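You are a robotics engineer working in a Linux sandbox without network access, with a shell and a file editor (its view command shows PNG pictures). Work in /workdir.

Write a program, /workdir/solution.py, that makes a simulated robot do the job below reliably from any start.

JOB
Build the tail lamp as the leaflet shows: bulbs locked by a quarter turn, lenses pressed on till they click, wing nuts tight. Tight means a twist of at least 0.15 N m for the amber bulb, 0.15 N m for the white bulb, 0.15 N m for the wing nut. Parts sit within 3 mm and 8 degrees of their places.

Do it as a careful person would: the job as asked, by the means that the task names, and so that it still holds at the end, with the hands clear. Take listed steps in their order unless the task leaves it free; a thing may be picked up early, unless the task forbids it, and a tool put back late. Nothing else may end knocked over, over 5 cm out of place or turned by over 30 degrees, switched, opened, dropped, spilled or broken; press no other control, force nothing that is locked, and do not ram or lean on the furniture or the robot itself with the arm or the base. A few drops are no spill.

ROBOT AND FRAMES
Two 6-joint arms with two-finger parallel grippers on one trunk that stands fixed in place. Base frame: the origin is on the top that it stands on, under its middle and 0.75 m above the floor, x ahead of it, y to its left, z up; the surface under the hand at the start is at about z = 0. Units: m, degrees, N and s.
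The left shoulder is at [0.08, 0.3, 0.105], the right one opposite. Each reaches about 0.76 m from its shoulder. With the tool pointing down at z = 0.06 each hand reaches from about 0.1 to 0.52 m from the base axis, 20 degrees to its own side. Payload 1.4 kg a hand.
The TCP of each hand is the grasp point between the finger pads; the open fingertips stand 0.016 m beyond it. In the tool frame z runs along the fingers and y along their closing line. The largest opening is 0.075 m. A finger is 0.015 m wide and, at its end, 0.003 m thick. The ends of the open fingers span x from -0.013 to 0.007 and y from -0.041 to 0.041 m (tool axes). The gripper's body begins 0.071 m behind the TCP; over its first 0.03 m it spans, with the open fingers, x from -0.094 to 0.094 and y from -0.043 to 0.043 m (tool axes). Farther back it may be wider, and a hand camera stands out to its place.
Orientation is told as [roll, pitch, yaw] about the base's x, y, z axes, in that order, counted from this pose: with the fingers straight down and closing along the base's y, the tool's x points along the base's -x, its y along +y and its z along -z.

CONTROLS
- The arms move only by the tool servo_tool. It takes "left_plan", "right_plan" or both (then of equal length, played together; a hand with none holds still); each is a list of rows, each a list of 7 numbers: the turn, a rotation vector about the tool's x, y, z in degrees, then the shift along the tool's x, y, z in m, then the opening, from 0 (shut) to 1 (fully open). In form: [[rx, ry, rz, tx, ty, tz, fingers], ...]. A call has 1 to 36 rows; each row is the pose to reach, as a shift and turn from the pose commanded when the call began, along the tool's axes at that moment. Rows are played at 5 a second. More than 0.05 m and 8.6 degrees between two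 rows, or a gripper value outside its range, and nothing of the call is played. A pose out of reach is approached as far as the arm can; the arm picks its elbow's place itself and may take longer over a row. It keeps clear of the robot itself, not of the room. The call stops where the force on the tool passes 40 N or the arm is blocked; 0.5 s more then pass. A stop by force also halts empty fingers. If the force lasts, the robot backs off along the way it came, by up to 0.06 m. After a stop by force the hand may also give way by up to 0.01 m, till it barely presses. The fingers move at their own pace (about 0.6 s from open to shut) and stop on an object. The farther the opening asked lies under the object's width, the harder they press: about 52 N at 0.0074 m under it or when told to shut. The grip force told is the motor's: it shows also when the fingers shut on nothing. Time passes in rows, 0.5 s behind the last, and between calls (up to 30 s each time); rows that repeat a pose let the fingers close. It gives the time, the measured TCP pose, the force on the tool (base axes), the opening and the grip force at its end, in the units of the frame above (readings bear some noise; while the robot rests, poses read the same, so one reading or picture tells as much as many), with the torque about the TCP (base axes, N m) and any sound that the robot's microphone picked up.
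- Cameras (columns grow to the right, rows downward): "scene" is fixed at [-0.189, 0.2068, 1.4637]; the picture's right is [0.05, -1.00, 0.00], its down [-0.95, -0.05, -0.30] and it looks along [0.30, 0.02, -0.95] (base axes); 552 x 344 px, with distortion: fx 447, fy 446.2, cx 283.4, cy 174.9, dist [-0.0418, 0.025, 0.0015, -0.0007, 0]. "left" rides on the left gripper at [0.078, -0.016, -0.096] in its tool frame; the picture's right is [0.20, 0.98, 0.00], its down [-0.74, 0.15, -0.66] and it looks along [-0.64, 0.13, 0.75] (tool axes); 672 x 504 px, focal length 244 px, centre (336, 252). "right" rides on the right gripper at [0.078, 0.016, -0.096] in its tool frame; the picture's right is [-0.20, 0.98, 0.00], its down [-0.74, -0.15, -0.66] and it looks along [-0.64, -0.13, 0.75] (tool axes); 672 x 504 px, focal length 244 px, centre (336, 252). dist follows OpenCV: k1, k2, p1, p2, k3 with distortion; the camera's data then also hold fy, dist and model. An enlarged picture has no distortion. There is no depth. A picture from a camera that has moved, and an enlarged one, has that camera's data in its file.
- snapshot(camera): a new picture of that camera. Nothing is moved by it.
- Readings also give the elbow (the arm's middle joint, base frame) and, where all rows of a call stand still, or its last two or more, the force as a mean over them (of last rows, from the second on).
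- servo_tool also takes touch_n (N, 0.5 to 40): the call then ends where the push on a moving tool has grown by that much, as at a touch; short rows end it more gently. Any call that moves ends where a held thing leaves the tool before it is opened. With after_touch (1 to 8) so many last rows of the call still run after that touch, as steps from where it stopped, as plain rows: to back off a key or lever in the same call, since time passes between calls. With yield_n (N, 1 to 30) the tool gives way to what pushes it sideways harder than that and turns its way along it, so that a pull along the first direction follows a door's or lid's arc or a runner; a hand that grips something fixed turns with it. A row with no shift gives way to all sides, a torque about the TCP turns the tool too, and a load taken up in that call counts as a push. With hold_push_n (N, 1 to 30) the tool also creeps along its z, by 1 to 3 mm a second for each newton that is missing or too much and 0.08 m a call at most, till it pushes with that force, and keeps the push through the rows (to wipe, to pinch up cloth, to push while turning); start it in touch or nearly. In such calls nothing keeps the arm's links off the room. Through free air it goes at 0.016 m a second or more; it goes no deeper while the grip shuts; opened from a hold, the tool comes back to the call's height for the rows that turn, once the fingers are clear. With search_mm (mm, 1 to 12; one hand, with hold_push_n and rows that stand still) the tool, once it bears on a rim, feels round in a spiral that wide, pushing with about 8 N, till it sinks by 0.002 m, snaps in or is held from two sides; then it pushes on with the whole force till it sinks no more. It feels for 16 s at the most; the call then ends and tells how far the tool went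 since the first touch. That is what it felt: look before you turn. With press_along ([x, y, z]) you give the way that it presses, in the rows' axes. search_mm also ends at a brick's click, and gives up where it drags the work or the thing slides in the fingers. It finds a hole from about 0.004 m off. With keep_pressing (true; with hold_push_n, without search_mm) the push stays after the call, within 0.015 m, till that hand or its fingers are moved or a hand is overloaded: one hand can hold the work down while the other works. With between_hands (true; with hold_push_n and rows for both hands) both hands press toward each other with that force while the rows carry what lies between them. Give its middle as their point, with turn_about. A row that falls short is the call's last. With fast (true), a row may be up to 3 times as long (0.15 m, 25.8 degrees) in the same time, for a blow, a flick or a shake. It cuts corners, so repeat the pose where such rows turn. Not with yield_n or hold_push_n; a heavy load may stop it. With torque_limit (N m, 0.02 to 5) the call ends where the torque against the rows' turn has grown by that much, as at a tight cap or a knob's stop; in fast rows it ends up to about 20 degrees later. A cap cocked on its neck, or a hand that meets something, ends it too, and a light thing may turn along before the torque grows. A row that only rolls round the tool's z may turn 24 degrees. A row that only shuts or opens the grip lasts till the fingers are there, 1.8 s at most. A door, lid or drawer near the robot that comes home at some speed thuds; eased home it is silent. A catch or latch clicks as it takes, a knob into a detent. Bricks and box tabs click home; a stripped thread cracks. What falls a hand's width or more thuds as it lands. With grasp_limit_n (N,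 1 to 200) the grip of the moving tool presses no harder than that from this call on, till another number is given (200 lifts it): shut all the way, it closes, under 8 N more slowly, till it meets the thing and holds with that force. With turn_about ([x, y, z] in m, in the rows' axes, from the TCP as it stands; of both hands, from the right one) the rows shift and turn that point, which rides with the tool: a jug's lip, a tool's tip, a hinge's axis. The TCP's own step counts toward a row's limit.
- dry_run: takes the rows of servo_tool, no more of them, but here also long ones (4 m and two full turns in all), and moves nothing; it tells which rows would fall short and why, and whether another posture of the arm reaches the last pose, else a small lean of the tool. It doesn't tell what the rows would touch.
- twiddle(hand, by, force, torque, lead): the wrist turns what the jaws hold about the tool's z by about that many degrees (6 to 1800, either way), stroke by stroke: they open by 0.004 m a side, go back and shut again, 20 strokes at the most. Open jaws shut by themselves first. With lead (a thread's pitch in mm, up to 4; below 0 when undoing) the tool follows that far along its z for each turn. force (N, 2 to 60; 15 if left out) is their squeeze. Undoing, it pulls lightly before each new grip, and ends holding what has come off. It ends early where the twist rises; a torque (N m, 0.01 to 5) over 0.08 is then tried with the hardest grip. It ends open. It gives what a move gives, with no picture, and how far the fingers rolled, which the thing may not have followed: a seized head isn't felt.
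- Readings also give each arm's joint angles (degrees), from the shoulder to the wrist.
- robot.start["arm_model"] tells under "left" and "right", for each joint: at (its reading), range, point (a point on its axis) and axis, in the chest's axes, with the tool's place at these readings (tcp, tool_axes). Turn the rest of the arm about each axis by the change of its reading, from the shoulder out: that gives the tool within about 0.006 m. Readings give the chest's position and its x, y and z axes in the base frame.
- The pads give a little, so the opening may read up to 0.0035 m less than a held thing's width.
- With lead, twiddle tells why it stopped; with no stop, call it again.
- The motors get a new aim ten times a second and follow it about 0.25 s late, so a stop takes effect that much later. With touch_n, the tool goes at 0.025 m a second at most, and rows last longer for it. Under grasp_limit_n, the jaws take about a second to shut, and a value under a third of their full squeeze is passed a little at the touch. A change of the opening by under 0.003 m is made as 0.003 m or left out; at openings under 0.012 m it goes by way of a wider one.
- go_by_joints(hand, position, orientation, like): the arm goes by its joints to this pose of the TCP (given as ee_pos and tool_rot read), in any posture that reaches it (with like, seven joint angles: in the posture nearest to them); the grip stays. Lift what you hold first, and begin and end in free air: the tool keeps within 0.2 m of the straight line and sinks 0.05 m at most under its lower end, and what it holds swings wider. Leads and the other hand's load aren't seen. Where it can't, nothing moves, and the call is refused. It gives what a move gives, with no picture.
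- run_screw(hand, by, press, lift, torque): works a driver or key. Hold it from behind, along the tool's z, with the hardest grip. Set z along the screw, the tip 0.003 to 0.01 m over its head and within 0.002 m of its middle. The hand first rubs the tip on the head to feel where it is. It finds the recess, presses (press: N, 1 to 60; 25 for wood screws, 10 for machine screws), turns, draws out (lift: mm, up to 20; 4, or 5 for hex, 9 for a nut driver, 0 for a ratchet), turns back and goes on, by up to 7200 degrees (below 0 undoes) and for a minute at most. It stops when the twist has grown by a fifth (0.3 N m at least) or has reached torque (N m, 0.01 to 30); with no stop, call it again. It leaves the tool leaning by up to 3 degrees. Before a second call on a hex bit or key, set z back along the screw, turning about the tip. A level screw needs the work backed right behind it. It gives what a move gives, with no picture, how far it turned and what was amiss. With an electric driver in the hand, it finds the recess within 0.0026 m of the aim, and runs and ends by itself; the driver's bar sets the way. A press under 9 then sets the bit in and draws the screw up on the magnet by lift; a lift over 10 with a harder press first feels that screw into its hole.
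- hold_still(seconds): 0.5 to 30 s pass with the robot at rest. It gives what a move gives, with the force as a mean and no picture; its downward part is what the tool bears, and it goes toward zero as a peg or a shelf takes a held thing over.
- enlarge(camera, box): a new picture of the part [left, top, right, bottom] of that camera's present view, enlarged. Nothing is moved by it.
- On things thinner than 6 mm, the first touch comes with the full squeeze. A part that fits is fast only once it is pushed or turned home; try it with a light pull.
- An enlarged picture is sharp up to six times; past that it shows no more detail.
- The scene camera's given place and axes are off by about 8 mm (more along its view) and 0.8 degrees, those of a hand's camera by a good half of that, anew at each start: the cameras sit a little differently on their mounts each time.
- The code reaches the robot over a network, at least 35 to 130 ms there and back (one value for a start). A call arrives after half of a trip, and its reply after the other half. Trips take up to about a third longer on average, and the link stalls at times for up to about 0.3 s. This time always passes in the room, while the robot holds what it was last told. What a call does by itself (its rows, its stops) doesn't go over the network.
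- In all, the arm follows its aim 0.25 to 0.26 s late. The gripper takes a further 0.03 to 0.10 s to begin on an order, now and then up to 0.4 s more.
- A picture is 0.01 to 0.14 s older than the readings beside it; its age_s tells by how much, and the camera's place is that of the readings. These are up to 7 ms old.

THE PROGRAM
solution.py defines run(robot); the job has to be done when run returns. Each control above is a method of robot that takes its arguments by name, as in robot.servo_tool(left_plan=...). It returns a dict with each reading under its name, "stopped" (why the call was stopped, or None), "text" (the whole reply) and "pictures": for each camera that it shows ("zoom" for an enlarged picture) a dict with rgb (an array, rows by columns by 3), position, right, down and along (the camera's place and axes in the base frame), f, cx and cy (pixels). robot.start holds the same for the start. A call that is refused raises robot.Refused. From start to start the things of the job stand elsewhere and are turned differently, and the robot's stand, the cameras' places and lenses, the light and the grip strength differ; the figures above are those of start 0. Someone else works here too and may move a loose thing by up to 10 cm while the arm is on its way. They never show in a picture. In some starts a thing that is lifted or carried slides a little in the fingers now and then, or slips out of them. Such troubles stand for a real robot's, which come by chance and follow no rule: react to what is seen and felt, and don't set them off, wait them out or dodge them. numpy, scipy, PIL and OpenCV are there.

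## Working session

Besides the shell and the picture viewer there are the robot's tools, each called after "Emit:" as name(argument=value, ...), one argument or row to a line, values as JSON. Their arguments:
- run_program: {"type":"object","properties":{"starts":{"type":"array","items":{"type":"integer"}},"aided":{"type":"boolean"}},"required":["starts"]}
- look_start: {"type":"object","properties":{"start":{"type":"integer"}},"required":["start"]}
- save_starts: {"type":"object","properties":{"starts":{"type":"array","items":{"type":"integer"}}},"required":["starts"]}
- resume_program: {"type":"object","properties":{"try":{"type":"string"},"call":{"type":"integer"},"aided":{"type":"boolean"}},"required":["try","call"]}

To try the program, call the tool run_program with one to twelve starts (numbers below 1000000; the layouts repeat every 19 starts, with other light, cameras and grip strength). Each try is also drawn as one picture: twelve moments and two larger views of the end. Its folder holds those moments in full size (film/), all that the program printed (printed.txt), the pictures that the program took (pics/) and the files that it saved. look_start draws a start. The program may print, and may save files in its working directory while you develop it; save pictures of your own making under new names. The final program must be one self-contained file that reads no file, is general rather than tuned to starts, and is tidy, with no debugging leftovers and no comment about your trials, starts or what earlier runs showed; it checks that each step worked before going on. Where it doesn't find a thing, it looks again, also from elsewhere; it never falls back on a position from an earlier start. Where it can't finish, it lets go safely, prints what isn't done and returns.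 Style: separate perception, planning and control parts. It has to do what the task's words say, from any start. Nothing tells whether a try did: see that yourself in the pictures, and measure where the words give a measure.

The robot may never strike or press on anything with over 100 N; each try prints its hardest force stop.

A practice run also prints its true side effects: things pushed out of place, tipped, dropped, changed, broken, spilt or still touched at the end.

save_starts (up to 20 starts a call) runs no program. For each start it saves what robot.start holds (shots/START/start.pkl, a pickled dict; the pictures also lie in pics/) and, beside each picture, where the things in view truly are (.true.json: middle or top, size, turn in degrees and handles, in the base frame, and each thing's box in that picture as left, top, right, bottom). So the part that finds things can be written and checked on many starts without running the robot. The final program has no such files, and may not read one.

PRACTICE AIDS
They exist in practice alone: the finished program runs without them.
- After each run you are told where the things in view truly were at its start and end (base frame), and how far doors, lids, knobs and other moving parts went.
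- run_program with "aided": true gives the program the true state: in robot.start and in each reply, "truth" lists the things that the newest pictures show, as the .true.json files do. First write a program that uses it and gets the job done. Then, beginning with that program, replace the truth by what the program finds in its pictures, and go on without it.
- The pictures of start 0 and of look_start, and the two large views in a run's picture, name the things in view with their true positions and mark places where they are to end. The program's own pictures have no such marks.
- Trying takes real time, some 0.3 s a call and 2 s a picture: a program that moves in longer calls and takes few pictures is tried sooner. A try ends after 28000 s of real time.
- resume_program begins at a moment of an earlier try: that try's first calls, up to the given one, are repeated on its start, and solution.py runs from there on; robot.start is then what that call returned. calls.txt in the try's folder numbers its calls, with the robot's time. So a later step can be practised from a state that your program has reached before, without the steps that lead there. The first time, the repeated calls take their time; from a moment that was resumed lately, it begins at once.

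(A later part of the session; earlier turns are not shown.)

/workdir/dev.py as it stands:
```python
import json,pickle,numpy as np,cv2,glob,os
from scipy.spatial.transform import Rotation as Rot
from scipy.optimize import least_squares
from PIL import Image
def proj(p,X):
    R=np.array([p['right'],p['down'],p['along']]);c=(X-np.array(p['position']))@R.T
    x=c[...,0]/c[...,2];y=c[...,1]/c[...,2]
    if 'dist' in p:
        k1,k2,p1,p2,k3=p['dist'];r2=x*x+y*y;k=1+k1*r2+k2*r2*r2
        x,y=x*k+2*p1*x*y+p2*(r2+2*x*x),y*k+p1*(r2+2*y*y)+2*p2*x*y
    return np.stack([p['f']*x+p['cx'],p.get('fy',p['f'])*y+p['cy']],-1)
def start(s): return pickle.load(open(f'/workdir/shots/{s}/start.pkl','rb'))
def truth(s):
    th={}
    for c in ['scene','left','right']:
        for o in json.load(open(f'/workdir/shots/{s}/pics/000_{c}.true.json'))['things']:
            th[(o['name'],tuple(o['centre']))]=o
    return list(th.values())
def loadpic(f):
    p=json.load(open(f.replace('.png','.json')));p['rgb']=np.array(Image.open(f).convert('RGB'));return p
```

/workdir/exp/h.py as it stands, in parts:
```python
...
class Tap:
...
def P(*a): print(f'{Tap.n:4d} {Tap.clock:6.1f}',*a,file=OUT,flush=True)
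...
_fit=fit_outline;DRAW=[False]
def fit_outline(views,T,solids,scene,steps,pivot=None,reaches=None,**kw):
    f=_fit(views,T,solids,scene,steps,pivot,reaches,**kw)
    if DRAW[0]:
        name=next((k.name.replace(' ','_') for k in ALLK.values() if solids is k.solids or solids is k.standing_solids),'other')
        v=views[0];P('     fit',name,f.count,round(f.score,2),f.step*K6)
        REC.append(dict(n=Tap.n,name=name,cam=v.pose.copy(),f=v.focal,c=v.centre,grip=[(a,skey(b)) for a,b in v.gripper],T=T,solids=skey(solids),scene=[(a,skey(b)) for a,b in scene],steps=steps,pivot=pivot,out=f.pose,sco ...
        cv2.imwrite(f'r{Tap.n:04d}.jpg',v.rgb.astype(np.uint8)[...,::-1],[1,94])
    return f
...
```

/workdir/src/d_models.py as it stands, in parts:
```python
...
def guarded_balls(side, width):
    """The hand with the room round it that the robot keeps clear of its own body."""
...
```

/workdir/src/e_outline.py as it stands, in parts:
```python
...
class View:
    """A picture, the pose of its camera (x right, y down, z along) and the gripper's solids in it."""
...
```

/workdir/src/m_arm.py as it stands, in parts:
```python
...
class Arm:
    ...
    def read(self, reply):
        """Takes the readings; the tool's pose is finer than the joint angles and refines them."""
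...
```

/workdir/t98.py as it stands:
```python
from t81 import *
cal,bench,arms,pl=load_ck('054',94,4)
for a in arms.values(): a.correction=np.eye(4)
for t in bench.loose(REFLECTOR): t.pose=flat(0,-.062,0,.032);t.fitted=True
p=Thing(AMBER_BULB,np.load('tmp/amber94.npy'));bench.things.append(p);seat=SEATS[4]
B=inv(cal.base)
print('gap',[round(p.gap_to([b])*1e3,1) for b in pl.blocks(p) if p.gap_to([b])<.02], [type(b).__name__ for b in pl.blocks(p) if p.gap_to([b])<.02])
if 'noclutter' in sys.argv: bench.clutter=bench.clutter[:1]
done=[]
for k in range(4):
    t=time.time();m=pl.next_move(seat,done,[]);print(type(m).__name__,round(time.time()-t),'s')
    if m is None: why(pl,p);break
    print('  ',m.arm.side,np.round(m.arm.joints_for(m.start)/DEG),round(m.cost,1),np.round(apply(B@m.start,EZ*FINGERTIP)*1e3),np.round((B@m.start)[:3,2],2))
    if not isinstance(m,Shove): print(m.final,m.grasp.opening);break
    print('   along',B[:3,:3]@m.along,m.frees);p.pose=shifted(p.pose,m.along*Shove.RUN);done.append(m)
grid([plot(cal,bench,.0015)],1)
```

```bash
cd /workdir && cat src/e_outline.py
```

```text
# ======================================================================================
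# Perception: fitting the outlines of solids to pictures
# ======================================================================================

def shade(rgb):
    """Colour measures whose differences hardly depend on exposure or colour cast."""
    log = np.log(np.asarray(rgb, np.float32) + 12)
    return np.stack([2 * (log[..., 0] - log[..., 1]), log[..., 2] - log[..., 1], 0.35 * log[..., 1]], -1)


SHADES = shade(list(COLOURS.values()))
MODEL_ERROR = 0.05 * MM


class View:
    """A picture, the pose of its camera (x right, y down, z along) and the gripper's solids in it."""

    def __init__(self, picture, camera, gripper=()):
        self.rgb = np.asarray(picture["rgb"], np.uint8)
        self.focal = picture["f"]
        self.centre = np.array([picture["cx"], picture["cy"]], float) - 0.5
        self.size = np.array(self.rgb.shape[1::-1])
        self.pose = camera
        self.gripper = gripper

    def project(self, points):
        """Pixels and depths of points."""
        local = (points - self.pose[:3, 3]) @ self.pose[:3, :3]
        return local[..., :2] / np.maximum(local[..., 2:], 0.005) * self.focal + self.centre, local[..., 2]

    def rays(self, pixels):
        """Directions of pixels, scaled to a depth of one."""
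        slope = (np.asarray(pixels, float) - self.centre) / self.focal
        return slope @ self.pose[:3, :2].T + self.pose[:3, 2]

    def contains(self, pixels, margin=0):
        return ((pixels >= margin) & (pixels <= self.size - 1 - margin)).all(-1)

    def near_things(self):
        return [(self.pose @ T, solids) for T, solids in self.gripper]

    def cast(self, pixels, scene):
        """Depth, material and place in the scene's list of what each pixel shows first."""
        rays, origin = self.rays(pixels), self.pose[:3, 3]
        down = rays[:, 2] < -0.05
        depth = np.where(down, -origin[2] / np.minimum(rays[:, 2], -0.05), 10.0)
        material = np.where(down, MATERIAL["table"], MATERIAL["unknown"])
        owner = np.full(len(rays), -1)
        square = (rays * rays).sum(1)
        for index, (T, solids) in enumerate(scene):
            start, local = (origin - T[:3, 3]) @ T[:3, :3], rays @ T[:3, :3]
            for solid in solids:
                to = solid.centre - start
                near = np.flatnonzero(to @ to - (local @ to) ** 2 / square < solid.radius ** 2)
                if len(near):
                    found = solid.depth_along(start, local[near])
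                    first = found < depth[near] + (owner[near] < 0) * 0.02
                    hit = near[first]
                    depth[hit], material[hit], owner[hit] = found[first], solid.material, index
        return depth, material, owner

    def in_front(self, points):
        """Points that span what lies in front of the camera of the hull of the given ones."""
        depth = self.project(points)[1] - 0.015
        front, behind = depth > 0, depth <= 0
        share = depth[front, None] / (depth[front, None] - depth[behind])
        cuts = points[front, None] + share[..., None] * (points[behind] - points[front, None])
        return np.vstack([points[front], cuts.reshape(-1, 3)])

    def paint(self, image, T, solid, value, grow):
        """Writes a value into the pixels that a solid covers, and some more round them."""
        pixels = self.project(self.in_front(apply(T, solid.points)))[0]
        if len(pixels):
            hull = np.round(cv2.convexHull(pixels.astype(np.float32))).astype(np.int32)
            cv2.fillConvexPoly(image, hull, value)
            cv2.polylines(image, [hull], True, value, 2 * grow - 1)

    def cover(self, scene, grow):
        mask = np.zeros(self.rgb.shape[:2], np.uint8)
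        for T, solids in scene:
            for solid in solids:
                if solid.radius:
                    self.paint(mask, T, solid, 1, grow)
        return mask > 0

    def sample(self, pixels):
        columns, rows = np.moveaxis(np.float32(pixels), -1, 0)
        return np.float32(cv2.remap(self.rgb, columns, rows, cv2.INTER_LINEAR, borderMode=cv2.BORDER_REPLICATE))


class Outline:
    """Points on the visible outline of a body, with the change of colour expected across each."""

    MARGIN = 1.5

    def __init__(self, view, T, solids, scene, spacing):
        self.view = view
        pieces = [self.round_solid(view, T, solid, index, spacing) for index, solid in enumerate(solids)
                  if solid.traced]
        table = np.vstack([np.zeros((0, 10))] + pieces)
        table = table[view.contains(table[:, 3:5], 4)]
        everything = [(T, solids)] + list(scene) + view.near_things()
        across = self.MARGIN * table[:, 5:7]
        depth, material, owner = (found.reshape(2, -1) for found in view.cast(
            np.vstack([table[:, 3:5] - across, table[:, 3:5] + across]), everything))
        contrast = SHADES[material[1]] - SHADES[material[0]]
        rim = np.array([isinstance(solid, Rim) for solid in solids])[table[:, 9].astype(int)]
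        silhouette = ((owner[0] == 0) & (material[0] == table[:, 8]) & (depth[0] > table[:, 7] - 0.012)
                      & (depth[1] > table[:, 7] + np.where(owner[1] == 0, 0.0025, -0.004))
                      & ((norm(contrast) > 0.15) | np.isin(material[1], VARIED)))
        unhidden = ((owner == 0) & np.isin(material, VARIED)) | (depth > table[:, 7] - 0.004)
        keep = np.where(rim, unhidden.all(0), silhouette)
        table, contrast = table[keep], contrast[keep]
        self.points, self.pixels, self.normals, self.depths = table[:, :3], table[:, 3:5], table[:, 5:7], table[:, 7]
        self.change = (contrast / np.maximum(norm(contrast), 0.15)[:, None] ** 2).astype(np.float32)
        self.varied = (rim | np.isin(material, VARIED).any(0))[keep]

    @staticmethod
    def round_solid(view, T, solid, index, spacing):
        """Rows of point, pixel, normal, depth, material and index along the outline of one solid."""
        points = apply(T, solid.points) if isinstance(solid, Rim) else view.in_front(apply(T, solid.points))
        pixels, depth = view.project(points)
        if not len(points) or depth.min() < 0.01 or (pixels.max(0) < 0).any() or (pixels.min(0) > view.size).any():
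            return np.zeros((0, 10))
        start = cv2.convexHull(pixels.astype(np.float32), returnPoints=False)[:, 0]
        end = np.roll(start, -1)
        edge = pixels[end] - pixels[start]
        length = np.maximum(norm(edge), 1e-6)
        run = np.r_[0, np.cumsum(length)]
        along = np.arange(spacing / 2, run[-1], spacing)
        on = np.searchsorted(run, along) - 1
        if isinstance(solid, Rim):
            shown = ((solid.faces @ T[:3, :3].T * unit(view.pose[:3, 3] - points)).sum(1) > 0.05)[start[on]]
            along, on = along[shown], on[shown]
        a, b, share = start[on], end[on], (along - run[on]) / length[on]
        at = pixels[a] + share[:, None] * edge[on]
        share = share * depth[a] / (share * depth[a] + (1 - share) * depth[b])
        return np.c_[points[a] + share[:, None] * (points[b] - points[a]), at,
                     edge[on][:, ::-1] * (1, -1) / length[on, None], depth[a] + share * (depth[b] - depth[a]),
                     np.tile((solid.material, index), (len(on), 1))]

    def pull(self):
        """Pixels that each point moves outward per metre that it is shifted along x, y and z."""
        view = self.view
        inward = -(self.normals * (self.pixels - view.centre)).sum(1) / view.focal
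        return np.c_[self.normals, inward] @ view.pose[:3, :3].T * (view.focal / self.depths)[:, None]

    def jacobian(self, pivot):
        pull = self.pull()
        return np.c_[np.cross(self.points - pivot, pull), pull]

    def profiles(self, reach):
        """Across each point: how well the colour changes as expected, and how sharp an edge there is.

        Beside metal, print or something unknown, any edge will do.
        """
        width = 2 * reach + 1
        steps = np.arange(-reach - 2, reach + 3)
        pixels = self.pixels[:, None] + steps[None, :, None] * self.normals[:, None]
        along = 1.5 * self.normals[:, None, ::-1] * (1, -1)
        rgb = sum(self.view.sample(pixels + k * along) for k in (-1, 0, 1)) / 3

        def rise(values):
            return (values[:, 3:3 + width] - values[:, 1:1 + width] + values[:, 4:] - values[:, :width]) / 2

        match = np.where(self.varied[:, None], (norm(rise(np.log(rgb + 12))) - 0.06) / 0.4,
                         rise(np.einsum("nsc,nc->ns", shade(rgb), self.change)))
        return np.clip(match, 0, 1), norm(rgb[:, 3:3 + width] - rgb[:, 1:1 + width])

    def edges(self, reach):
        """How far outside each point the picture has its edge, and how far that edge can be trusted."""
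        match, sharp = self.profiles(reach)
        steps, rows = np.arange(-reach, reach + 1), np.arange(len(match))
        best = np.clip((match * np.sqrt(sharp) * np.exp(-0.5 * (steps / reach) ** 2)).argmax(1), 2, 2 * reach - 2)
        best += np.stack([sharp[rows, best + k] for k in (-1, 0, 1)], 1).argmax(1) - 1
        before, peak, after = (sharp[rows, best + k] for k in (-1, 0, 1))
        between = np.clip(0.5 * (before - after) / np.minimum(before - 2 * peak + after, -1e-3), -1, 1)
        found = match[rows, best]
        return steps[best] + between, np.clip(2.5 * found, 0, 1) * (found > 0.15)


@dataclass
class Fit:
    """A fitted pose, the step that led to it and what the pictures tell about that step."""
    pose: np.ndarray
    step: np.ndarray
    information: np.ndarray = field(default_factory=lambda: np.zeros((6, 6)))
    count: int = 0
    score: float = 0.0

    @property
    def evidence(self):
        return (self.score - 0.3) * self.count ** 0.5


def coarse_shift(match, jacobian, reach, spread, random):
    """The parameters that lay the outline on most matching edges, by a narrowing random search."""
    mean, covariance = np.zeros(jacobian.shape[1]), np.eye(jacobian.shape[1]) * spread ** 2
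    rows = np.arange(len(match))
    for draws, blur in ((1200, 4), (300, 3), (300, 2), (300, 1.5), (300, 1), (300, 1)):
        soft = cv2.GaussianBlur(match, (0, 0), sigmaX=blur * reach / 30 + 0.3, sigmaY=1e-3)
        soft = np.pad(soft, ((0, 0), (1, 1)))
        trials = random.multivariate_normal(mean, covariance, draws)
        trials[0] = mean
        at = np.clip(np.round(trials @ jacobian.T).astype(int) + reach + 1, 0, 2 * reach + 2)
        best = trials[np.argsort(-soft[rows, at].sum(1))[:25]]
        mean, covariance = best.mean(0), np.atleast_2d(np.cov(best.T)) * 1.5 + np.eye(len(mean)) * spread ** 2 * 1e-4
    return best[0]


def freedom(turn, shift, axes=np.eye(3)):
    """The steps (6 x n) that a fit may take: how far it may turn about and shift along the given axes."""
    sizes = np.r_[np.broadcast_to(turn, 3), np.broadcast_to(shift, 3)]
    return (np.kron(np.eye(2), axes) * sizes)[:, sizes > 0]


def fit_outline(view, T, solids, scene, steps, pivot, tries=3):
    """Moves a body from the pose T, within the given steps about the pivot, till its outline fits the view."""
    best = None
    for seed in range(tries):
        fit = fit_once(view, T, solids, scene, steps, pivot, np.random.default_rng(seed))
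        best = fit if best is None or fit.score > best.score else best
        if best.score > 0.75:
            break
    return best


def fit_once(view, T, solids, scene, steps, pivot, random):
    """Seeks the edges within ever fewer pixels: first by a random search, then by weighted least squares."""
    x = np.zeros(steps.shape[1])

    def moved():
        return nudged(pose(pivot), steps @ x) @ pose(-pivot) @ T

    doubt = np.r_[1, norm(Outline(view, moved(), solids, scene, 12).jacobian(pivot) @ steps)]
    widest = min(2.5 * np.percentile(doubt, 80), 80)
    reaches = [int(widest / 2 ** k) for k in range(4) if widest / 2 ** k >= 9] + [6, 4, 4]
    for reach in reaches:
        outline = Outline(view, moved(), solids, scene, 7 if reach > 8 else 4)
        if len(outline.points) < 8:
            return Fit(moved(), steps @ x)
        full = outline.jacobian(pivot + (steps @ x)[3:])
        J = full @ steps
        if reach > 8:
            match = np.float32(outline.profiles(reach)[0] / (1 + outline.varied[:, None]))
            x += coarse_shift(match, J, reach, reach / reaches[0], random)
            continue
        offset, trust = outline.edges(reach)
        swell = 0.2 + MODEL_ERROR * view.focal / outline.depths
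        J, full, change = np.c_[J, swell], np.c_[full, swell], np.zeros(len(x) + 1)
        for scale in (2.5, 1.5, 1.0, 1.0):
            weight = trust / (1 + ((offset - J @ change) / scale) ** 2) ** 2 / np.sqrt(1 + len(trust) / 20)
            change = np.linalg.solve((J.T * weight) @ J + np.eye(len(change)), (J.T * weight) @ offset - np.r_[x, 0])
        x += change[:-1]
    good = (trust > 0.3) & (np.abs(offset - J @ change) < 1.5)
    known = (full.T * weight) @ full
    known = known[:6, :6] - np.outer(known[6, :6], known[6, :6]) / (known[6, 6] + 1)
    return Fit(moved(), steps @ x, known, len(good), good.mean())
```

```bash
cd /workdir && grep -n "fit_outline\|\.force\b\|on_level\|touch_down" src/*.py exp/h.py; sed -n 1,140p exp/h.py; cat show.py
```

```text
src/e_outline.py:219:def fit_outline(view, T, solids, scene, steps, pivot, tries=3):
src/g_eyes.py:45:        fit = fit_outline(view, tool, fingers, self.scene(arm), freedom(0.3 * DEG, 4 * MM), view.pose[:3, 3])
src/g_eyes.py:60:        fit = fit_outline(view, housing.pose, HOUSING, self.scene(arm, housing), steps, view.pose[:3, 3])
src/g_eyes.py:67:        return fit_outline(view, T, part.kind.looks(T), self.scene(arm, part), steps, apply(T, part.kind.middle),
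src/i_scout.py:89:        fits = [fit_outline(sights[index].view, thing.pose, solids, scene, steps, middle)
src/o_fitter.py:97:    def touch_down(self, at, opening, yaws):
src/o_fitter.py:109:        arm = self.touch_down(EZ * (part.pose[2, 3] + 0.003), 0.059, (0, 180))
src/o_fitter.py:118:        arm = self.touch_down(part.pose[:3, 3] + EZ * 0.052, 0.02, range(0, 360, 30))
exp/h.py:55:_fit=fit_outline;DRAW=[False]
exp/h.py:56:def fit_outline(views,T,solids,scene,steps,pivot=None,reaches=None,**kw):
exp/h.py:65:    P('  ST',tag,arm.side[0],'tcp',np.round(arm.tool[:3,3]*1e3,1),'w',round(arm.width*1e3,1),'slack',np.round(arm.slack/DEG,1),'F',arm.force,'T',arm.torque,*(['load',np.round(D6(arm.tool@arm.load.pose),1),'raw',round((chain(arm.reading)[0]@arm.load.pose)[2,3]*1e3,1),'rawtcp',round(chain(arm.reading)[0][2,3]*1e3,1)] if arm.load else []))
import pickle,time,io,base64,zlib,traceback,re
np.set_printoptions(precision=2,suppress=True,linewidth=200)
K6=np.array([57.3]*3+[1e3]*3)
OUT=open('out.txt','w')
ALLK={k.name:k for k in STOCK+[LAMP]}
class Tap:
    n=0;clock=0;last=None;use={};truth=[]
    def __init__(s,robot): s.r=robot;s.start=robot.start;s.Refused=robot.Refused
    def __getattr__(s,name):
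        f=getattr(s.r,name)
        def call(**kw):
            Tap.n+=1;t=time.time()
            try: r=f(**kw)
            except s.Refused as e: P('   << REFUSED',name,str(e)[:300]);raise
            u=Tap.use.setdefault(name,[0,0,0]);u[0]+=1;u[1]+=time.time()-t;u[2]+=min(30,r.get('clock',Tap.clock)-Tap.clock);Tap.clock=r.get('clock',Tap.clock);Tap.last=r
            if 'truth' in r and name in('snapshot','enlarge'): Tap.truth=r['truth']
            extra=[l for l in r.get('text','').split('\n') if name not in('snapshot','enlarge') and l.strip() and ('out of reach' in l or not re.match(r'\s*(left|right|chest|clock|truth|stops so far)',l))]
            if extra or r.get('stopped'): P('   <<',name,' | '.join(extra)[:300])
            return r
        return call
def P(*a): print(f'{Tap.n:4d} {Tap.clock:6.1f}',*a,file=OUT,flush=True)
def D6(T,G=np.eye(4)): return difference(T,G)*K6
def _globals():
    g={}
    for k in ALLK.values():
        g['k'+k.name]=k
        for i,gr in enumerate(k.grasps): g[f'g{k.name}{i}']=gr
    for c in(Calibration,Arm,Bench,Thing,Load,Block,Solid,Grasp,Patch): g['c'+c.__name__]=c
    return g
def dump(job,name):
    ids={id(v):k for k,v in _globals().items()};ids[id(job.eyes.robot)]='robot'
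    class Pk(pickle.Pickler):
        def persistent_id(s,o): return ids.get(id(o))
    b=io.BytesIO();Pk(b).dump(dict(n=Tap.n,cal=job.calibration.__dict__,bench={k:([(type(c).__name__,{a:(np.float16(x) if a=='aside' else x) for a,x in c.__dict__.items()}) for c in v] if k=='clutter' else v) for k,v in job.bench.__dict__.items()},arms={h:{k:v for k,v in a.__dict__.items() if k!='calibration'} for h,a in job.arms.items()},working=job.hands.working,todo=len(job.to_do),table=job.scout.table))
    open(f'ck_{Tap.n:04d}_{name}.bin','wb').write(zlib.compress(b.getvalue()));import resource;P('CHECKPOINT',name,'rss',resource.getrusage(0).ru_maxrss//1024)
def restore(job,blob):
    g=_globals();g['robot']=job.eyes.robot
    class Up(pickle.Unpickler):
        def persistent_load(s,k): return g[k]
    d=Up(io.BytesIO(zlib.decompress(base64.b64decode(blob)))).load();cl=[]
    for n,v in d['bench']['clutter']:
        c=g['c'+n].__new__(g['c'+n]);c.__dict__.update({a:(np.float64(x) if a=='aside' else x) for a,x in v.items()});cl.append(c)
    d['bench']['clutter']=cl
    Tap.n=d['n'];job.calibration.__dict__.update(d['cal']);job.bench.__dict__.update(d['bench']);job.hands.working=d['working'];job.to_do=SEATS[len(SEATS)-d['todo']:];job.scout.table=d['table']
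    for h,a in job.arms.items(): a.__dict__.update(d['arms'][h])
REC=[]
def skey(so):
    if so is PALM: return 'PALM'
    for k,f in FINGERS.items():
        if so is f: return f'FINGERS[{k}]'
    for n,k in ALLK.items():
        if so is k.solids: return f'ALLK[{n!r}].solids'
        if so is k.standing_solids: return f'ALLK[{n!r}].standing_solids'
    return '[]'
_fit=fit_outline;DRAW=[False]
def fit_outline(views,T,solids,scene,steps,pivot=None,reaches=None,**kw):
    f=_fit(views,T,solids,scene,steps,pivot,reaches,**kw)
    if DRAW[0]:
        name=next((k.name.replace(' ','_') for k in ALLK.values() if solids is k.solids or solids is k.standing_solids),'other')
        v=views[0];P('     fit',name,f.count,round(f.score,2),f.step*K6)
        REC.append(dict(n=Tap.n,name=name,cam=v.pose.copy(),f=v.focal,c=v.centre,grip=[(a,skey(b)) for a,b in v.gripper],T=T,solids=skey(solids),scene=[(a,skey(b)) for a,b in scene],steps=steps,pivot=pivot,out=f.pose,score=f.score))
        cv2.imwrite(f'r{Tap.n:04d}.jpg',v.rgb.astype(np.uint8)[...,::-1],[1,94])
    return f
def state(arm,tag=''):
    P('  ST',tag,arm.side[0],'tcp',np.round(arm.tool[:3,3]*1e3,1),'w',round(arm.width*1e3,1),'slack',np.round(arm.slack/DEG,1),'F',arm.force,'T',arm.torque,*(['load',np.round(D6(arm.tool@arm.load.pose),1),'raw',round((chain(arm.reading)[0]@arm.load.pose)[2,3]*1e3,1),'rawtcp',round(chain(arm.reading)[0][2,3]*1e3,1)] if arm.load else []))
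def brief(x):
    if isinstance(x,Arm): return x.side
    if isinstance(x,(Thing,Seat)): return x.kind.name+(str(np.round(x.middle*1e3).astype(int)) if isinstance(x,Thing) else f' y{x.y}')
    if isinstance(x,Kind): return x.name
    if isinstance(x,Hop): return f'HOP {brief(x.part)} {x.arm.side} g{[g is x.grasp for g in x.part.kind.grasps].index(True)} final={x.final} cost {x.cost:.1f} to {np.round(D6(x.target))} q {np.round(x.arm.joints_for(x.start)/DEG)}'
    if isinstance(x,Shove): return f'SHOVE {brief(x.part)} {x.arm.side} {np.round(x.along,2)} q {np.round(x.arm.joints_for(x.start)/DEG)}'
    if isinstance(x,(bool,np.bool_,str,int)) or x is None: return str(x)
    if isinstance(x,(float,np.floating)): return f'{x:.4g}'
    if isinstance(x,np.ndarray) and x.shape==(6,): return str(x*K6)
    if isinstance(x,np.ndarray) and x.shape==(4,4): return str(np.round(D6(x),1))
    if isinstance(x,(tuple,list)) and len(x)<5: return '('+' '.join(map(brief,x))+')'
    return '.'
def trace(cls,*names,st=False,pre=False):
    for name in names:
        def wrap_(f,name=name):
            def g(*a,**k):
                if pre: P('>>',name,*map(brief,a[1:]))
                try: r=f(*a,**k)
                except Trouble as e: P('  !!',name,e);raise
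                if not pre or r is not None: P('  ',name,*(map(brief,a[1:]) if not pre and name!='next_move' else ()),'->',brief(r))
                if st: state(a[0] if isinstance(a[0],Arm) else a[1] if isinstance(a[1],Arm) else a[1].arm,name)
                return r
            return g
        setattr(cls,name,wrap_(getattr(cls,name)))
trace(Job,'fill','examine','search','search_everywhere','perform','fasten','reconsider','recover',pre=True);trace(Planner,'next_move');trace(Scout,'review','look_for','find_housing');trace(Eyes,'inspect','measure_heading')
trace(Hands,'close_on','come_down','put_down','sink','push','back_off','shove',st=True);trace(Arm,'settle');trace(Fitter,'line_up','goes_in','resists',st=True);trace(Fitter,'stroke','press_till_snap','gauge','press_seal','press_lens')
_follow=Arm.follow
def follow(arm,*a,**k):
    try: _follow(arm,*a,**k)
    finally:
        if k.get('free',True) and np.abs(arm.slack).max()>2.5*DEG: state(arm,'BIGSLACK')
Arm.follow=follow
_fill=Job.fill
def fill(job,seat):
    DRAW[0]=True;dump(job,f'seat{len(SEATS)-len(job.to_do)}');_fill(job,seat)
Job.fill=fill
_ts=Scout.take_stock
def take_stock(s,shots):
    d=DRAW[0];DRAW[0]=False;_ts(s,shots);DRAW[0]=d
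Scout.take_stock=take_stock
_Job=Job;_run=run
def experiment(job):
    if not CK: job.survey()
    job.assemble();print('BUILT')
def run(robot):
    job=Job(Tap(robot));t0=time.time();c0=time.process_time()
    try:
        if CK: restore(job,CK)
        experiment(job)
    except Trouble as e: P('STOPPED',e);print('STOPPED',e,len(job.to_do))
    except Exception: P(traceback.format_exc());print(traceback.format_exc()[-120:])
    try: job.withdraw()
    except Exception: P(traceback.format_exc())
    import resource;P('END rss',resource.getrusage(0).ru_maxrss//1024,'real',round(time.time()-t0),'cpu',round(time.process_time()-c0),{k:np.round(v).tolist() for k,v in Tap.use.items()});pickle.dump(REC,open('rec.pkl','wb'))
"""python3 show.py RUN START cols scale n1 n2-n3 ... [raw] -> tmp/a.png : recorded pictures with the fitted outlines"""
from lib import *
ALLK={k.name:k for k in STOCK+[LAMP]}
def records(run,s): return pickle.load(open(f'/workdir/runs/{run}_start{s}/rec.pkl','rb'))
def view_of(run,s,r):
    rgb=cv2.imread(f'/workdir/runs/{run}_start{s}/r{r["n"]:04d}.jpg')[...,::-1]
    return View(dict(rgb=rgb,f=r['f'],cx=r['c'][0]+.5,cy=r['c'][1]+.5),r['cam'],[(a,eval(b)) for a,b in r['grip']])
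def scene_of(r): return [(a,eval(b)) for a,b in r['scene']]
def pic(run,s,n,R=None,raw=False):
    R=[r for r in (R or records(run,s)) if r['n']==n];v=view_of(run,s,R[0]);sc=672/v.rgb.shape[1]
    im=cv2.resize(v.rgb.astype(np.uint8),None,fx=sc,fy=sc,interpolation=cv2.INTER_CUBIC);last={}
    for r in R:
        k=(r['name'],tuple(np.round(r['T'][:3,3],2)))
        if k not in last or r['score']>last[k]['score']+.15: last[k]=r
    for r in last.values():
        if not raw: draw(view_of(run,s,r),r['out'],eval(r['solids']),scene_of(r),sc,im=im)
    cv2.putText(im,f'{s}:{n} '+' '.join(f"{r['name'][:9]} {r['score']:.2f}" for r in last.values()),(3,18),0,.6,(255,0,255),2);return im
if __name__=='__main__':
    a=sys.argv[1:];raw='raw' in a;a=[x for x in a if x!='raw'];run,s0,cols,sc=a[0],a[1],int(a[2]),float(a[3]);ims=[]
    for p in a[4:]:
        s=s0
        if ':' in p: s,p=p.split(':')
        R=records(run,s);lo,hi=map(int,(p.split('-')*2)[:2])
        ims+=[pic(run,s,n,R,raw) for n in sorted({r['n'] for r in R if lo<=r['n']<=hi})]
    grid(ims,cols,sc=sc);print(len(ims))
```

```bash
cd /workdir && cat build.py mk.py; cat t100.py | head -40; cat t29.py | head -60
```

```text
import glob,sys
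src=''.join(open(f).read() for f in sorted(glob.glob('/workdir/src/*.py')))
def build(*extra):
    return src+''.join('\n\n'+open('/workdir/'+e).read() for e in extra)
if __name__=='__main__':
    open('/workdir/solution.py','w').write(build(*sys.argv[1:]));compile(build(*sys.argv[1:]),'solution.py','exec')
"""python3 mk.py [exp/x.py] [RUN_startS ckname]: builds the logged program, optionally with a checkpoint."""
import sys,glob,base64,build
ck=None;a=sys.argv[1:];ex=[x for x in a if x.endswith('.py')];a=[x for x in a if x not in ex]
if a:
    f=sorted(glob.glob(glob.glob(f'runs/{a[0]}*')[0]+f'/ck_*{a[1]}.bin'))[-1];print(f);ck=base64.b64encode(open(f,'rb').read()).decode()
s=build.build('exp/h.py',*ex)+f'\nCK={ck!r}\n'
compile(s,'solution.py','exec');open('solution.py','w').write(s)
from of import *
d,cal,bench,scout,shots=offline(56);scout.find_housing(shots);B=inv(cal.base)
c0=scout.confirm;cr=scout.credible;f0=Chart.find
def find(s,kind):
    r=f0(s,kind)
    if kind is AMBER_BULB: print('match',round(r[0],2),np.round(apply(B@r[1],kind.middle)*1e3),np.round((B@r[1])[:3,2],2))
    return r
Chart.find=find
def cf(S,th):
    r=c0(S,th)
    if th.kind is AMBER_BULB:
        print('   confirm',round(r,2),np.round(apply(B,th.middle)*1e3),'cred',cr(S,th),'merits',np.sort([s.merit(th.pose,th.kind.looks(th.pose),bench.scene()) for s in S])[::-1][:6])
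    return r
scout.thorough=True;scout.confirm=cf;scout.take_stock(shots);print([k.name for k in scout.missing()])
T=np.load('tmp/amber94.npy');S=[scout.sight(h) for h in shots];th=Thing(AMBER_BULB,T);print('true');cf(S,th)
ims=[]
for s in S:
    v=s.view;l=apply(inv(v.pose),th.middle);uv=l[:2]/l[2]*v.focal+v.centre
    if l[2]>0 and (uv>10).all() and (uv<v.size-10).all():
        im=v.rgb.astype(np.float32)*np.where(s.weight>0,1,.55)[...,None];M=np.float32([[4,0,120-uv[0]*4],[0,4,120-uv[1]*4]]);ims.append(cv2.warpAffine(im.astype(np.uint8),M,(240,240)))
grid(ims,6)
grid([plot(cal,bench,.0015)],1)
from of import *
ims=[]
for s in map(int,sys.argv[1:]) if sys.argv[1:] else ALL:
    d,cal,bench,scout,shots=offline(s);t=time.time();ok=scout.find_housing(shots);t1=time.time();H=truth_housing(d['truth'])
    log=[];c0=scout.confirm
    def cf(S,th): r=c0(S,th);log.append((th,r));return r
    scout.confirm=cf;BR=[];b0=Sight.bare_round
    def br(*a): r=b0(*a);BR.append(round(float(r),2));return r
    Sight.bare_round=br;scout.take_stock(shots);tr=things_from_truth(d['truth'],H);save_layout(s,cal,bench)
    err=[min([norm((t.middle-th.middle)[:2]) for t in tr if t.kind is th.kind] or [0])*1e3 for th in bench.things if th.kind.grasps]
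    print(s,ok,len(cal.sightings),(difference(cal.base,inv(H))*K6)[2:5],'t',round(t1-t),round(time.time()-t1),'missing',[k.name for k in scout.missing()],'err',np.round(err).astype(int))
    print('    weak',[(th.kind.name,round(float(r),2)) for th,r in log if th in bench.things and r<.75],'false',[(th.kind.name,round(float(r),2)) for th,r in log if th not in bench.things and r>.4],flush=True)
    Sight.bare_round=b0;print('    bare',sorted(BR)[:4]);ims.append(plot(cal,bench))
import os;grid(ims,3,os.environ.get("O","/workdir/tmp/a.png"))
```

```bash
cd /workdir && python3 - <<'E'
s=open('exp/h.py').read()
s=s.replace("def fit_outline(views,T,solids,scene,steps,pivot=None,reaches=None,**kw):\n    f=_fit(views,T,solids,scene,steps,pivot,reaches,**kw)","def fit_outline(v,T,solids,scene,steps,pivot,**kw):\n    f=_fit(v,T,solids,scene,steps,pivot,**kw)")
s=s.replace("v=views[0];P(","P(").replace("'F',arm.force,","'F',(Tap.last or {}).get(arm.side+'_ft_force'),")
open('exp/h.py','w').write(s)
E
cat lib.py | head -30
cat > t101.py <<'E'
import glob,pickle,sys,numpy as np,cv2,types
def load(d):
    m=types.ModuleType('m'+d);sys.modules[m.__name__]=m
    exec(''.join(open(f).read() for f in sorted(glob.glob(f'/workdir/{d}/*.py'))),m.__dict__);m.ALLK={k.name:k for k in m.STOCK+[m.LAMP]};return m
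old,new=load('src_063'),load('src')
run='056_start111';R=pickle.load(open(f'runs/{run}/rec.pkl','rb'));worst=0;n=0
for r in R[::max(1,len(R)//70)]:
    out=[]
    for m in(old,new):
        rgb=cv2.imread(f'runs/{run}/r{r["n"]:04d}.jpg')[...,::-1];ev=lambda b:eval(b,m.__dict__)
        v=m.View(dict(rgb=rgb,f=r['f'],cx=r['c'][0]+.5,cy=r['c'][1]+.5),r['cam'],[(a,ev(b)) for a,b in r['grip']])
        so=ev(r['solids']) or m.HOUSING
        out.append(m.fit_outline([v] if m is old else v,r['T'],so,[(a,ev(b)) for a,b in r['scene']],r['steps'],r['pivot']))
        if m is new and n%10==0:
            T=r['T'].copy();T[:3,3]+=5
            e=m.fit_outline(v,T,so,[],r['steps'],r['pivot']);assert e.count==0 and e.score==0
    worst=max(worst,np.abs(out[0].pose-out[1].pose).max(),abs(out[0].score-out[1].score));n+=1
print(n,'fits, worst difference',worst)
for side in(1,-1):
    for w in(0,.03,.075): assert np.allclose(old.guarded_balls(w,side),new.guarded_balls(w,side)) if old.guarded_balls.__code__.co_varnames[0]=='width' else np.allclose(old.guarded_balls(side,w),new.guarded_balls(side,w))
for a,b in zip(old.STOCK,new.STOCK):
    assert len(a.grasps)==len(b.grasps) and all(np.allclose(x.points,y.points) for x,y in zip(a.solids,b.solids))
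print('ok')
E
python3 t101.py
```

```text
import glob,pickle,json,time,sys
for _f in sorted(glob.glob('/workdir/src/*.py')): exec(compile(open(_f).read(),_f,'exec'))
from dev import start,truth,loadpic
from PIL import Image
np.set_printoptions(precision=2,suppress=True,linewidth=170)
K6=np.array([57.3]*3+[1e3]*3)
def draw(view,T,solids,scene=(),sc=1.5,reach=4,im=None):
    if im is None: im=cv2.resize(view.rgb.astype(np.uint8),None,fx=sc,fy=sc,interpolation=cv2.INTER_CUBIC)
    o=Outline(view,T,solids,scene,4)
    if len(o.points):
        d,w=o.edges(reach)
        for p,e,t in zip(o.pixels,d,w):
            q=(p+.5)*sc-.5
            cv2.circle(im,(int(q[0]*4),int(q[1]*4)),4,(0,0,255) if t>.3 and abs(e)<1.5 else (255,0,0),-1,shift=2)
    return im
def grid(ims,cols,out='/workdir/tmp/a.png',sc=1):
    h=max(i.shape[0] for i in ims);w=max(i.shape[1] for i in ims);rows=-(-len(ims)//cols);M=np.zeros((h*rows,w*cols,3),np.uint8)
    for k,i in enumerate(ims): M[k//cols*h:k//cols*h+i.shape[0],k%cols*w:k%cols*w+i.shape[1]]=i
    if sc!=1: M=cv2.resize(M,None,fx=sc,fy=sc,interpolation=cv2.INTER_AREA)
    Image.fromarray(M).save(out)
def truth_housing(tr):
    s=[o for o in tr if o['name']=='lens seal'][0]
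    return flat(*s['centre'][:2],np.radians(s['yaw']+90))@pose((-.125,-.115,0))
def scatter(x,y,c,title='',size=(500,400)):
    im=np.full((size[1],size[0],3),255,np.uint8);x,y,c=map(np.asarray,(x,y,c))
    def ax(v,n):
        lo,hi=v.min(),v.max();st=10**np.floor(np.log10((hi-lo)/2.5));st*=5 if (hi-lo)/st>15 else 2 if (hi-lo)/st>8 else 1
        return (lambda u:(35+(u-lo)/(hi-lo)*(n-50))),np.arange(np.ceil(lo/st)*st,hi,st)
    fx,tx=ax(x,size[0]);fy,ty=ax(y,size[1]);H=size[1]
    for t in tx: cv2.line(im,(int(fx(t)),0),(int(fx(t)),H),(220,)*3);cv2.putText(im,f'{t:g}',(int(fx(t))-10,H-5),0,.4,0)
71 fits, worst difference 0
ok
```

```bash
cd /workdir && (time timeout 280 python3 t100.py) 2>&1 | tail -12; (time timeout 250 python3 t98.py noclutter) 2>&1 | tail -12
```

```text
   confirm 0.16 [167. 181.  11.] cred True merits [19.41 15.94 14.74 14.08 11.62  7.23]
match 0.17 [ 646. -446.   11.] [-0.98  0.09  0.17]
   confirm 0.22 [ 646. -446.   11.] cred True merits [4.68 3.85 1.13 0.43 0.24 0.  ]
match 0.17 [ 38. 146.  11.] [0.09 0.98 0.17]
   confirm 0.2 [ 38. 146.  11.] cred True merits [18.79 18.36  9.76  6.42  2.97  1.63]
[]
true
   confirm 0.0 [40. 32. 11.] cred True merits [1.   0.74 0.64 0.   0.   0.  ]

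real	0m25.498s
user	0m32.343s
sys	0m0.637s
gap [np.float64(-5.0), np.float64(3.5), np.float64(-0.6)] ['Patch', 'Block', 'Block']
Shove 15 s
   right [ 83.  39.  79.  75.  28. -25.] 0.5 [34. 47. 19.] [-0.48 -0.13 -0.87]
   along [ 0.7  -0.71  0.  ] True
Hop 3 s
   left [-73.  16. 113.  46. -18. -19.] 9.9 [ 79. -10.   8.] [-0.25 -0.18 -0.95]
False 0.035

real	0m18.730s
user	0m18.857s
sys	0m0.068s
```

```bash
cd /workdir && (time timeout 500 python3 t82.py 0 30) 2>&1 | tail -12 | cut -c1-200
```

```text
cases 30

real	0m4.356s
user	0m4.472s
sys	0m0.072s
```

```bash
cd /workdir && cp -r src src_064 && python3 mk.py && wc -l solution.py
```

```text
2939 solution.py
```

Emit:
run_program(
  starts=[56,94,170],
)

```text
start 56: the program ran to its end; ended at 2770 s after 1414 calls; force stops 0; side effects: none; picture: runs/064_start56/film.png
truly, at the start (base frame, m): lens seal middle [0.29, 0.071, 0.014], turned -45.0 degrees; reflector middle [0.103, -0.027, 0.007], turned -141.0 degrees; reflector middle [0.375, -0.294, 0.007], turned 154.0 degrees; reflector middle [0.137, -0.146, 0.007], turned 48.0 degrees; wire guard middle [0.464, -0.113, 0.032], turned -48.0 degrees; amber bulb middle [0.055, 0.031, 0.011], turned -135.0 degrees; white bulb middle [0.053, 0.14, 0.011], turned -163.0 degrees; white bulb middle [0.187, 0.184, 0.011], turned 61.0 degrees; amber lens middle [0.39, -0.393, 0.026], turned 59.0 degrees; red lens middle [0.584, -0.282, 0.026], turned -162.0 degrees; white lens middle [0.46, -0.262, 0.026], turned -153.0 degrees; wing nut middle [0.164, -0.27, 0.007], turned -108.0 degrees; wing nut middle [0.289, -0.253, 0.007], turned -90.0 degrees; tail lamp leaflet middle [0.47, 0.094, 0.133], turned -45.0 degrees
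truly, at the end (base frame, m): wire guard middle [0.282, -0.1, 0.064], turned -45.0 degrees; amber lens middle [0.239, -0.055, 0.061], turned 135.0 degrees; red lens middle [0.283, -0.099, 0.061], turned 135.0 degrees; white lens middle [0.327, -0.143, 0.061], turned 135.0 degrees; wing nut middle [0.372, -0.188, 0.044], turned 93.0 degrees
BUILT

start 94: the program ran to its end; ended at 3356 s after 1717 calls; force stops 0; side effects: none; picture: runs/064_start94/film.png
truly, at the start (base frame, m): lens seal middle [0.29, 0.071, 0.014], turned -45.0 degrees; reflector middle [0.103, -0.027, 0.007], turned -141.0 degrees; reflector middle [0.375, -0.294, 0.007], turned 154.0 degrees; wire guard middle [0.464, -0.113, 0.032], turned -48.0 degrees; amber bulb middle [0.055, 0.031, 0.011], turned -135.0 degrees; white bulb middle [0.053, 0.14, 0.011], turned -163.0 degrees; white bulb middle [0.187, 0.184, 0.011], turned 61.0 degrees; amber lens middle [0.39, -0.393, 0.026], turned 59.0 degrees; red lens middle [0.584, -0.282, 0.026], turned -162.0 degrees; white lens middle [0.46, -0.262, 0.026], turned -153.0 degrees; wing nut middle [0.164, -0.27, 0.007], turned -108.0 degrees; wing nut middle [0.289, -0.253, 0.007], turned -90.0 degrees; tail lamp leaflet middle [0.47, 0.102, 0.133], turned -46.0 degrees; slider block middle [0.675, -0.449, 0.009], turned -45.0 degrees; slider block middle [0.718, -0.407, 0.009], turned -45.0 degrees; rubber boot middle [0.693, -0.58, 0.025], turned -45.0 degrees
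truly, at the end (base frame, m): wire guard middle [0.282, -0.099, 0.064], turned -45.0 degrees; amber lens middle [0.239, -0.055, 0.061], turned 135.0 degrees; red lens middle [0.283, -0.099, 0.061], turned 135.0 degrees; white lens middle [0.327, -0.143, 0.061], turned 135.0 degrees; wing nut middle [0.372, -0.188, 0.044], turned -49.0 degrees; wing nut middle [0.194, -0.01, 0.044], turned -90.0 degrees
BUILT

start 170: the program ran to its end; ended at 3175 s after 1703 calls; force stops 0; side effects: none; picture: runs/064_start170/film.png
truly, at the start (base frame, m): lens seal middle [0.29, 0.071, 0.014], turned -45.0 degrees; reflector middle [0.103, -0.027, 0.007], turned -141.0 degrees; reflector middle [0.375, -0.294, 0.007], turned 154.0 degrees; reflector middle [0.137, -0.146, 0.007], turned 48.0 degrees; wire guard middle [0.464, -0.113, 0.032], turned -48.0 degrees; white bulb middle [0.053, 0.14, 0.011], turned -163.0 degrees; white bulb middle [0.187, 0.184, 0.011], turned 61.0 degrees; amber lens middle [0.39, -0.393, 0.026], turned 59.0 degrees; red lens middle [0.584, -0.282, 0.026], turned -162.0 degrees; white lens middle [0.46, -0.262, 0.026], turned -153.0 degrees; wing nut middle [0.164, -0.27, 0.007], turned -108.0 degrees; wing nut middle [0.289, -0.253, 0.007], turned -90.0 degrees; tail lamp leaflet middle [0.472, 0.093, 0.133], turned -45.0 degrees; slider block middle [0.675, -0.449, 0.009], turned -45.0 degrees; slider block middle [0.718, -0.407, 0.009], turned -45.0 degrees; rubber boot middle [0.693, -0.58, 0.025], turned -45.0 degrees
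truly, at the end (base frame, m): wire guard middle [0.282, -0.1, 0.064], turned -45.0 degrees; amber lens middle [0.239, -0.055, 0.061], turned 135.0 degrees; red lens middle [0.283, -0.099, 0.061], turned 135.0 degrees; white lens middle [0.327, -0.143, 0.061], turned 136.0 degrees; wing nut middle [0.372, -0.188, 0.044], turned -67.0 degrees; wing nut middle [0.194, -0.01, 0.044], turned 125.0 degrees; cross pin middle [0.619, -0.505, 0.015], turned -45.0 degrees
BUILT
```

```bash
cd /workdir && python3 sm.py 064 2>&1 | cut -c1-220 | tail -40; python3 build.py && wc -l solution.py && md5sum solution.py && grep -c "Tap\|pickle\|open(" solution.py
```

```text
56(L18) [4@248] 256shove [6@418] 426shove [12@1144] 1148shove 1191:come_down:the wing nut is not where it was END 1414 2769.7s rss351 real2192
94(L18) [4@254] 254search_everywhere a 348shove 364shove 365<<servo_tool left hand out of reach, approached as far as the arm can: row 18 (row 18: the arm would meet the 365:come_down:the arm could not follow 375shove 37
170(L18) [4@265] 265search_everywhere a 360shove 390search amber bulb[- [6@586] 600<<servo_tool left hand out of reach, approached as far as the arm can: row 7 (row 7: the arm would meet the r 600:come_down:the arm could
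2816 solution.py
9c0b524cb1c8ac3ff1918249c2677861  solution.py
0
```

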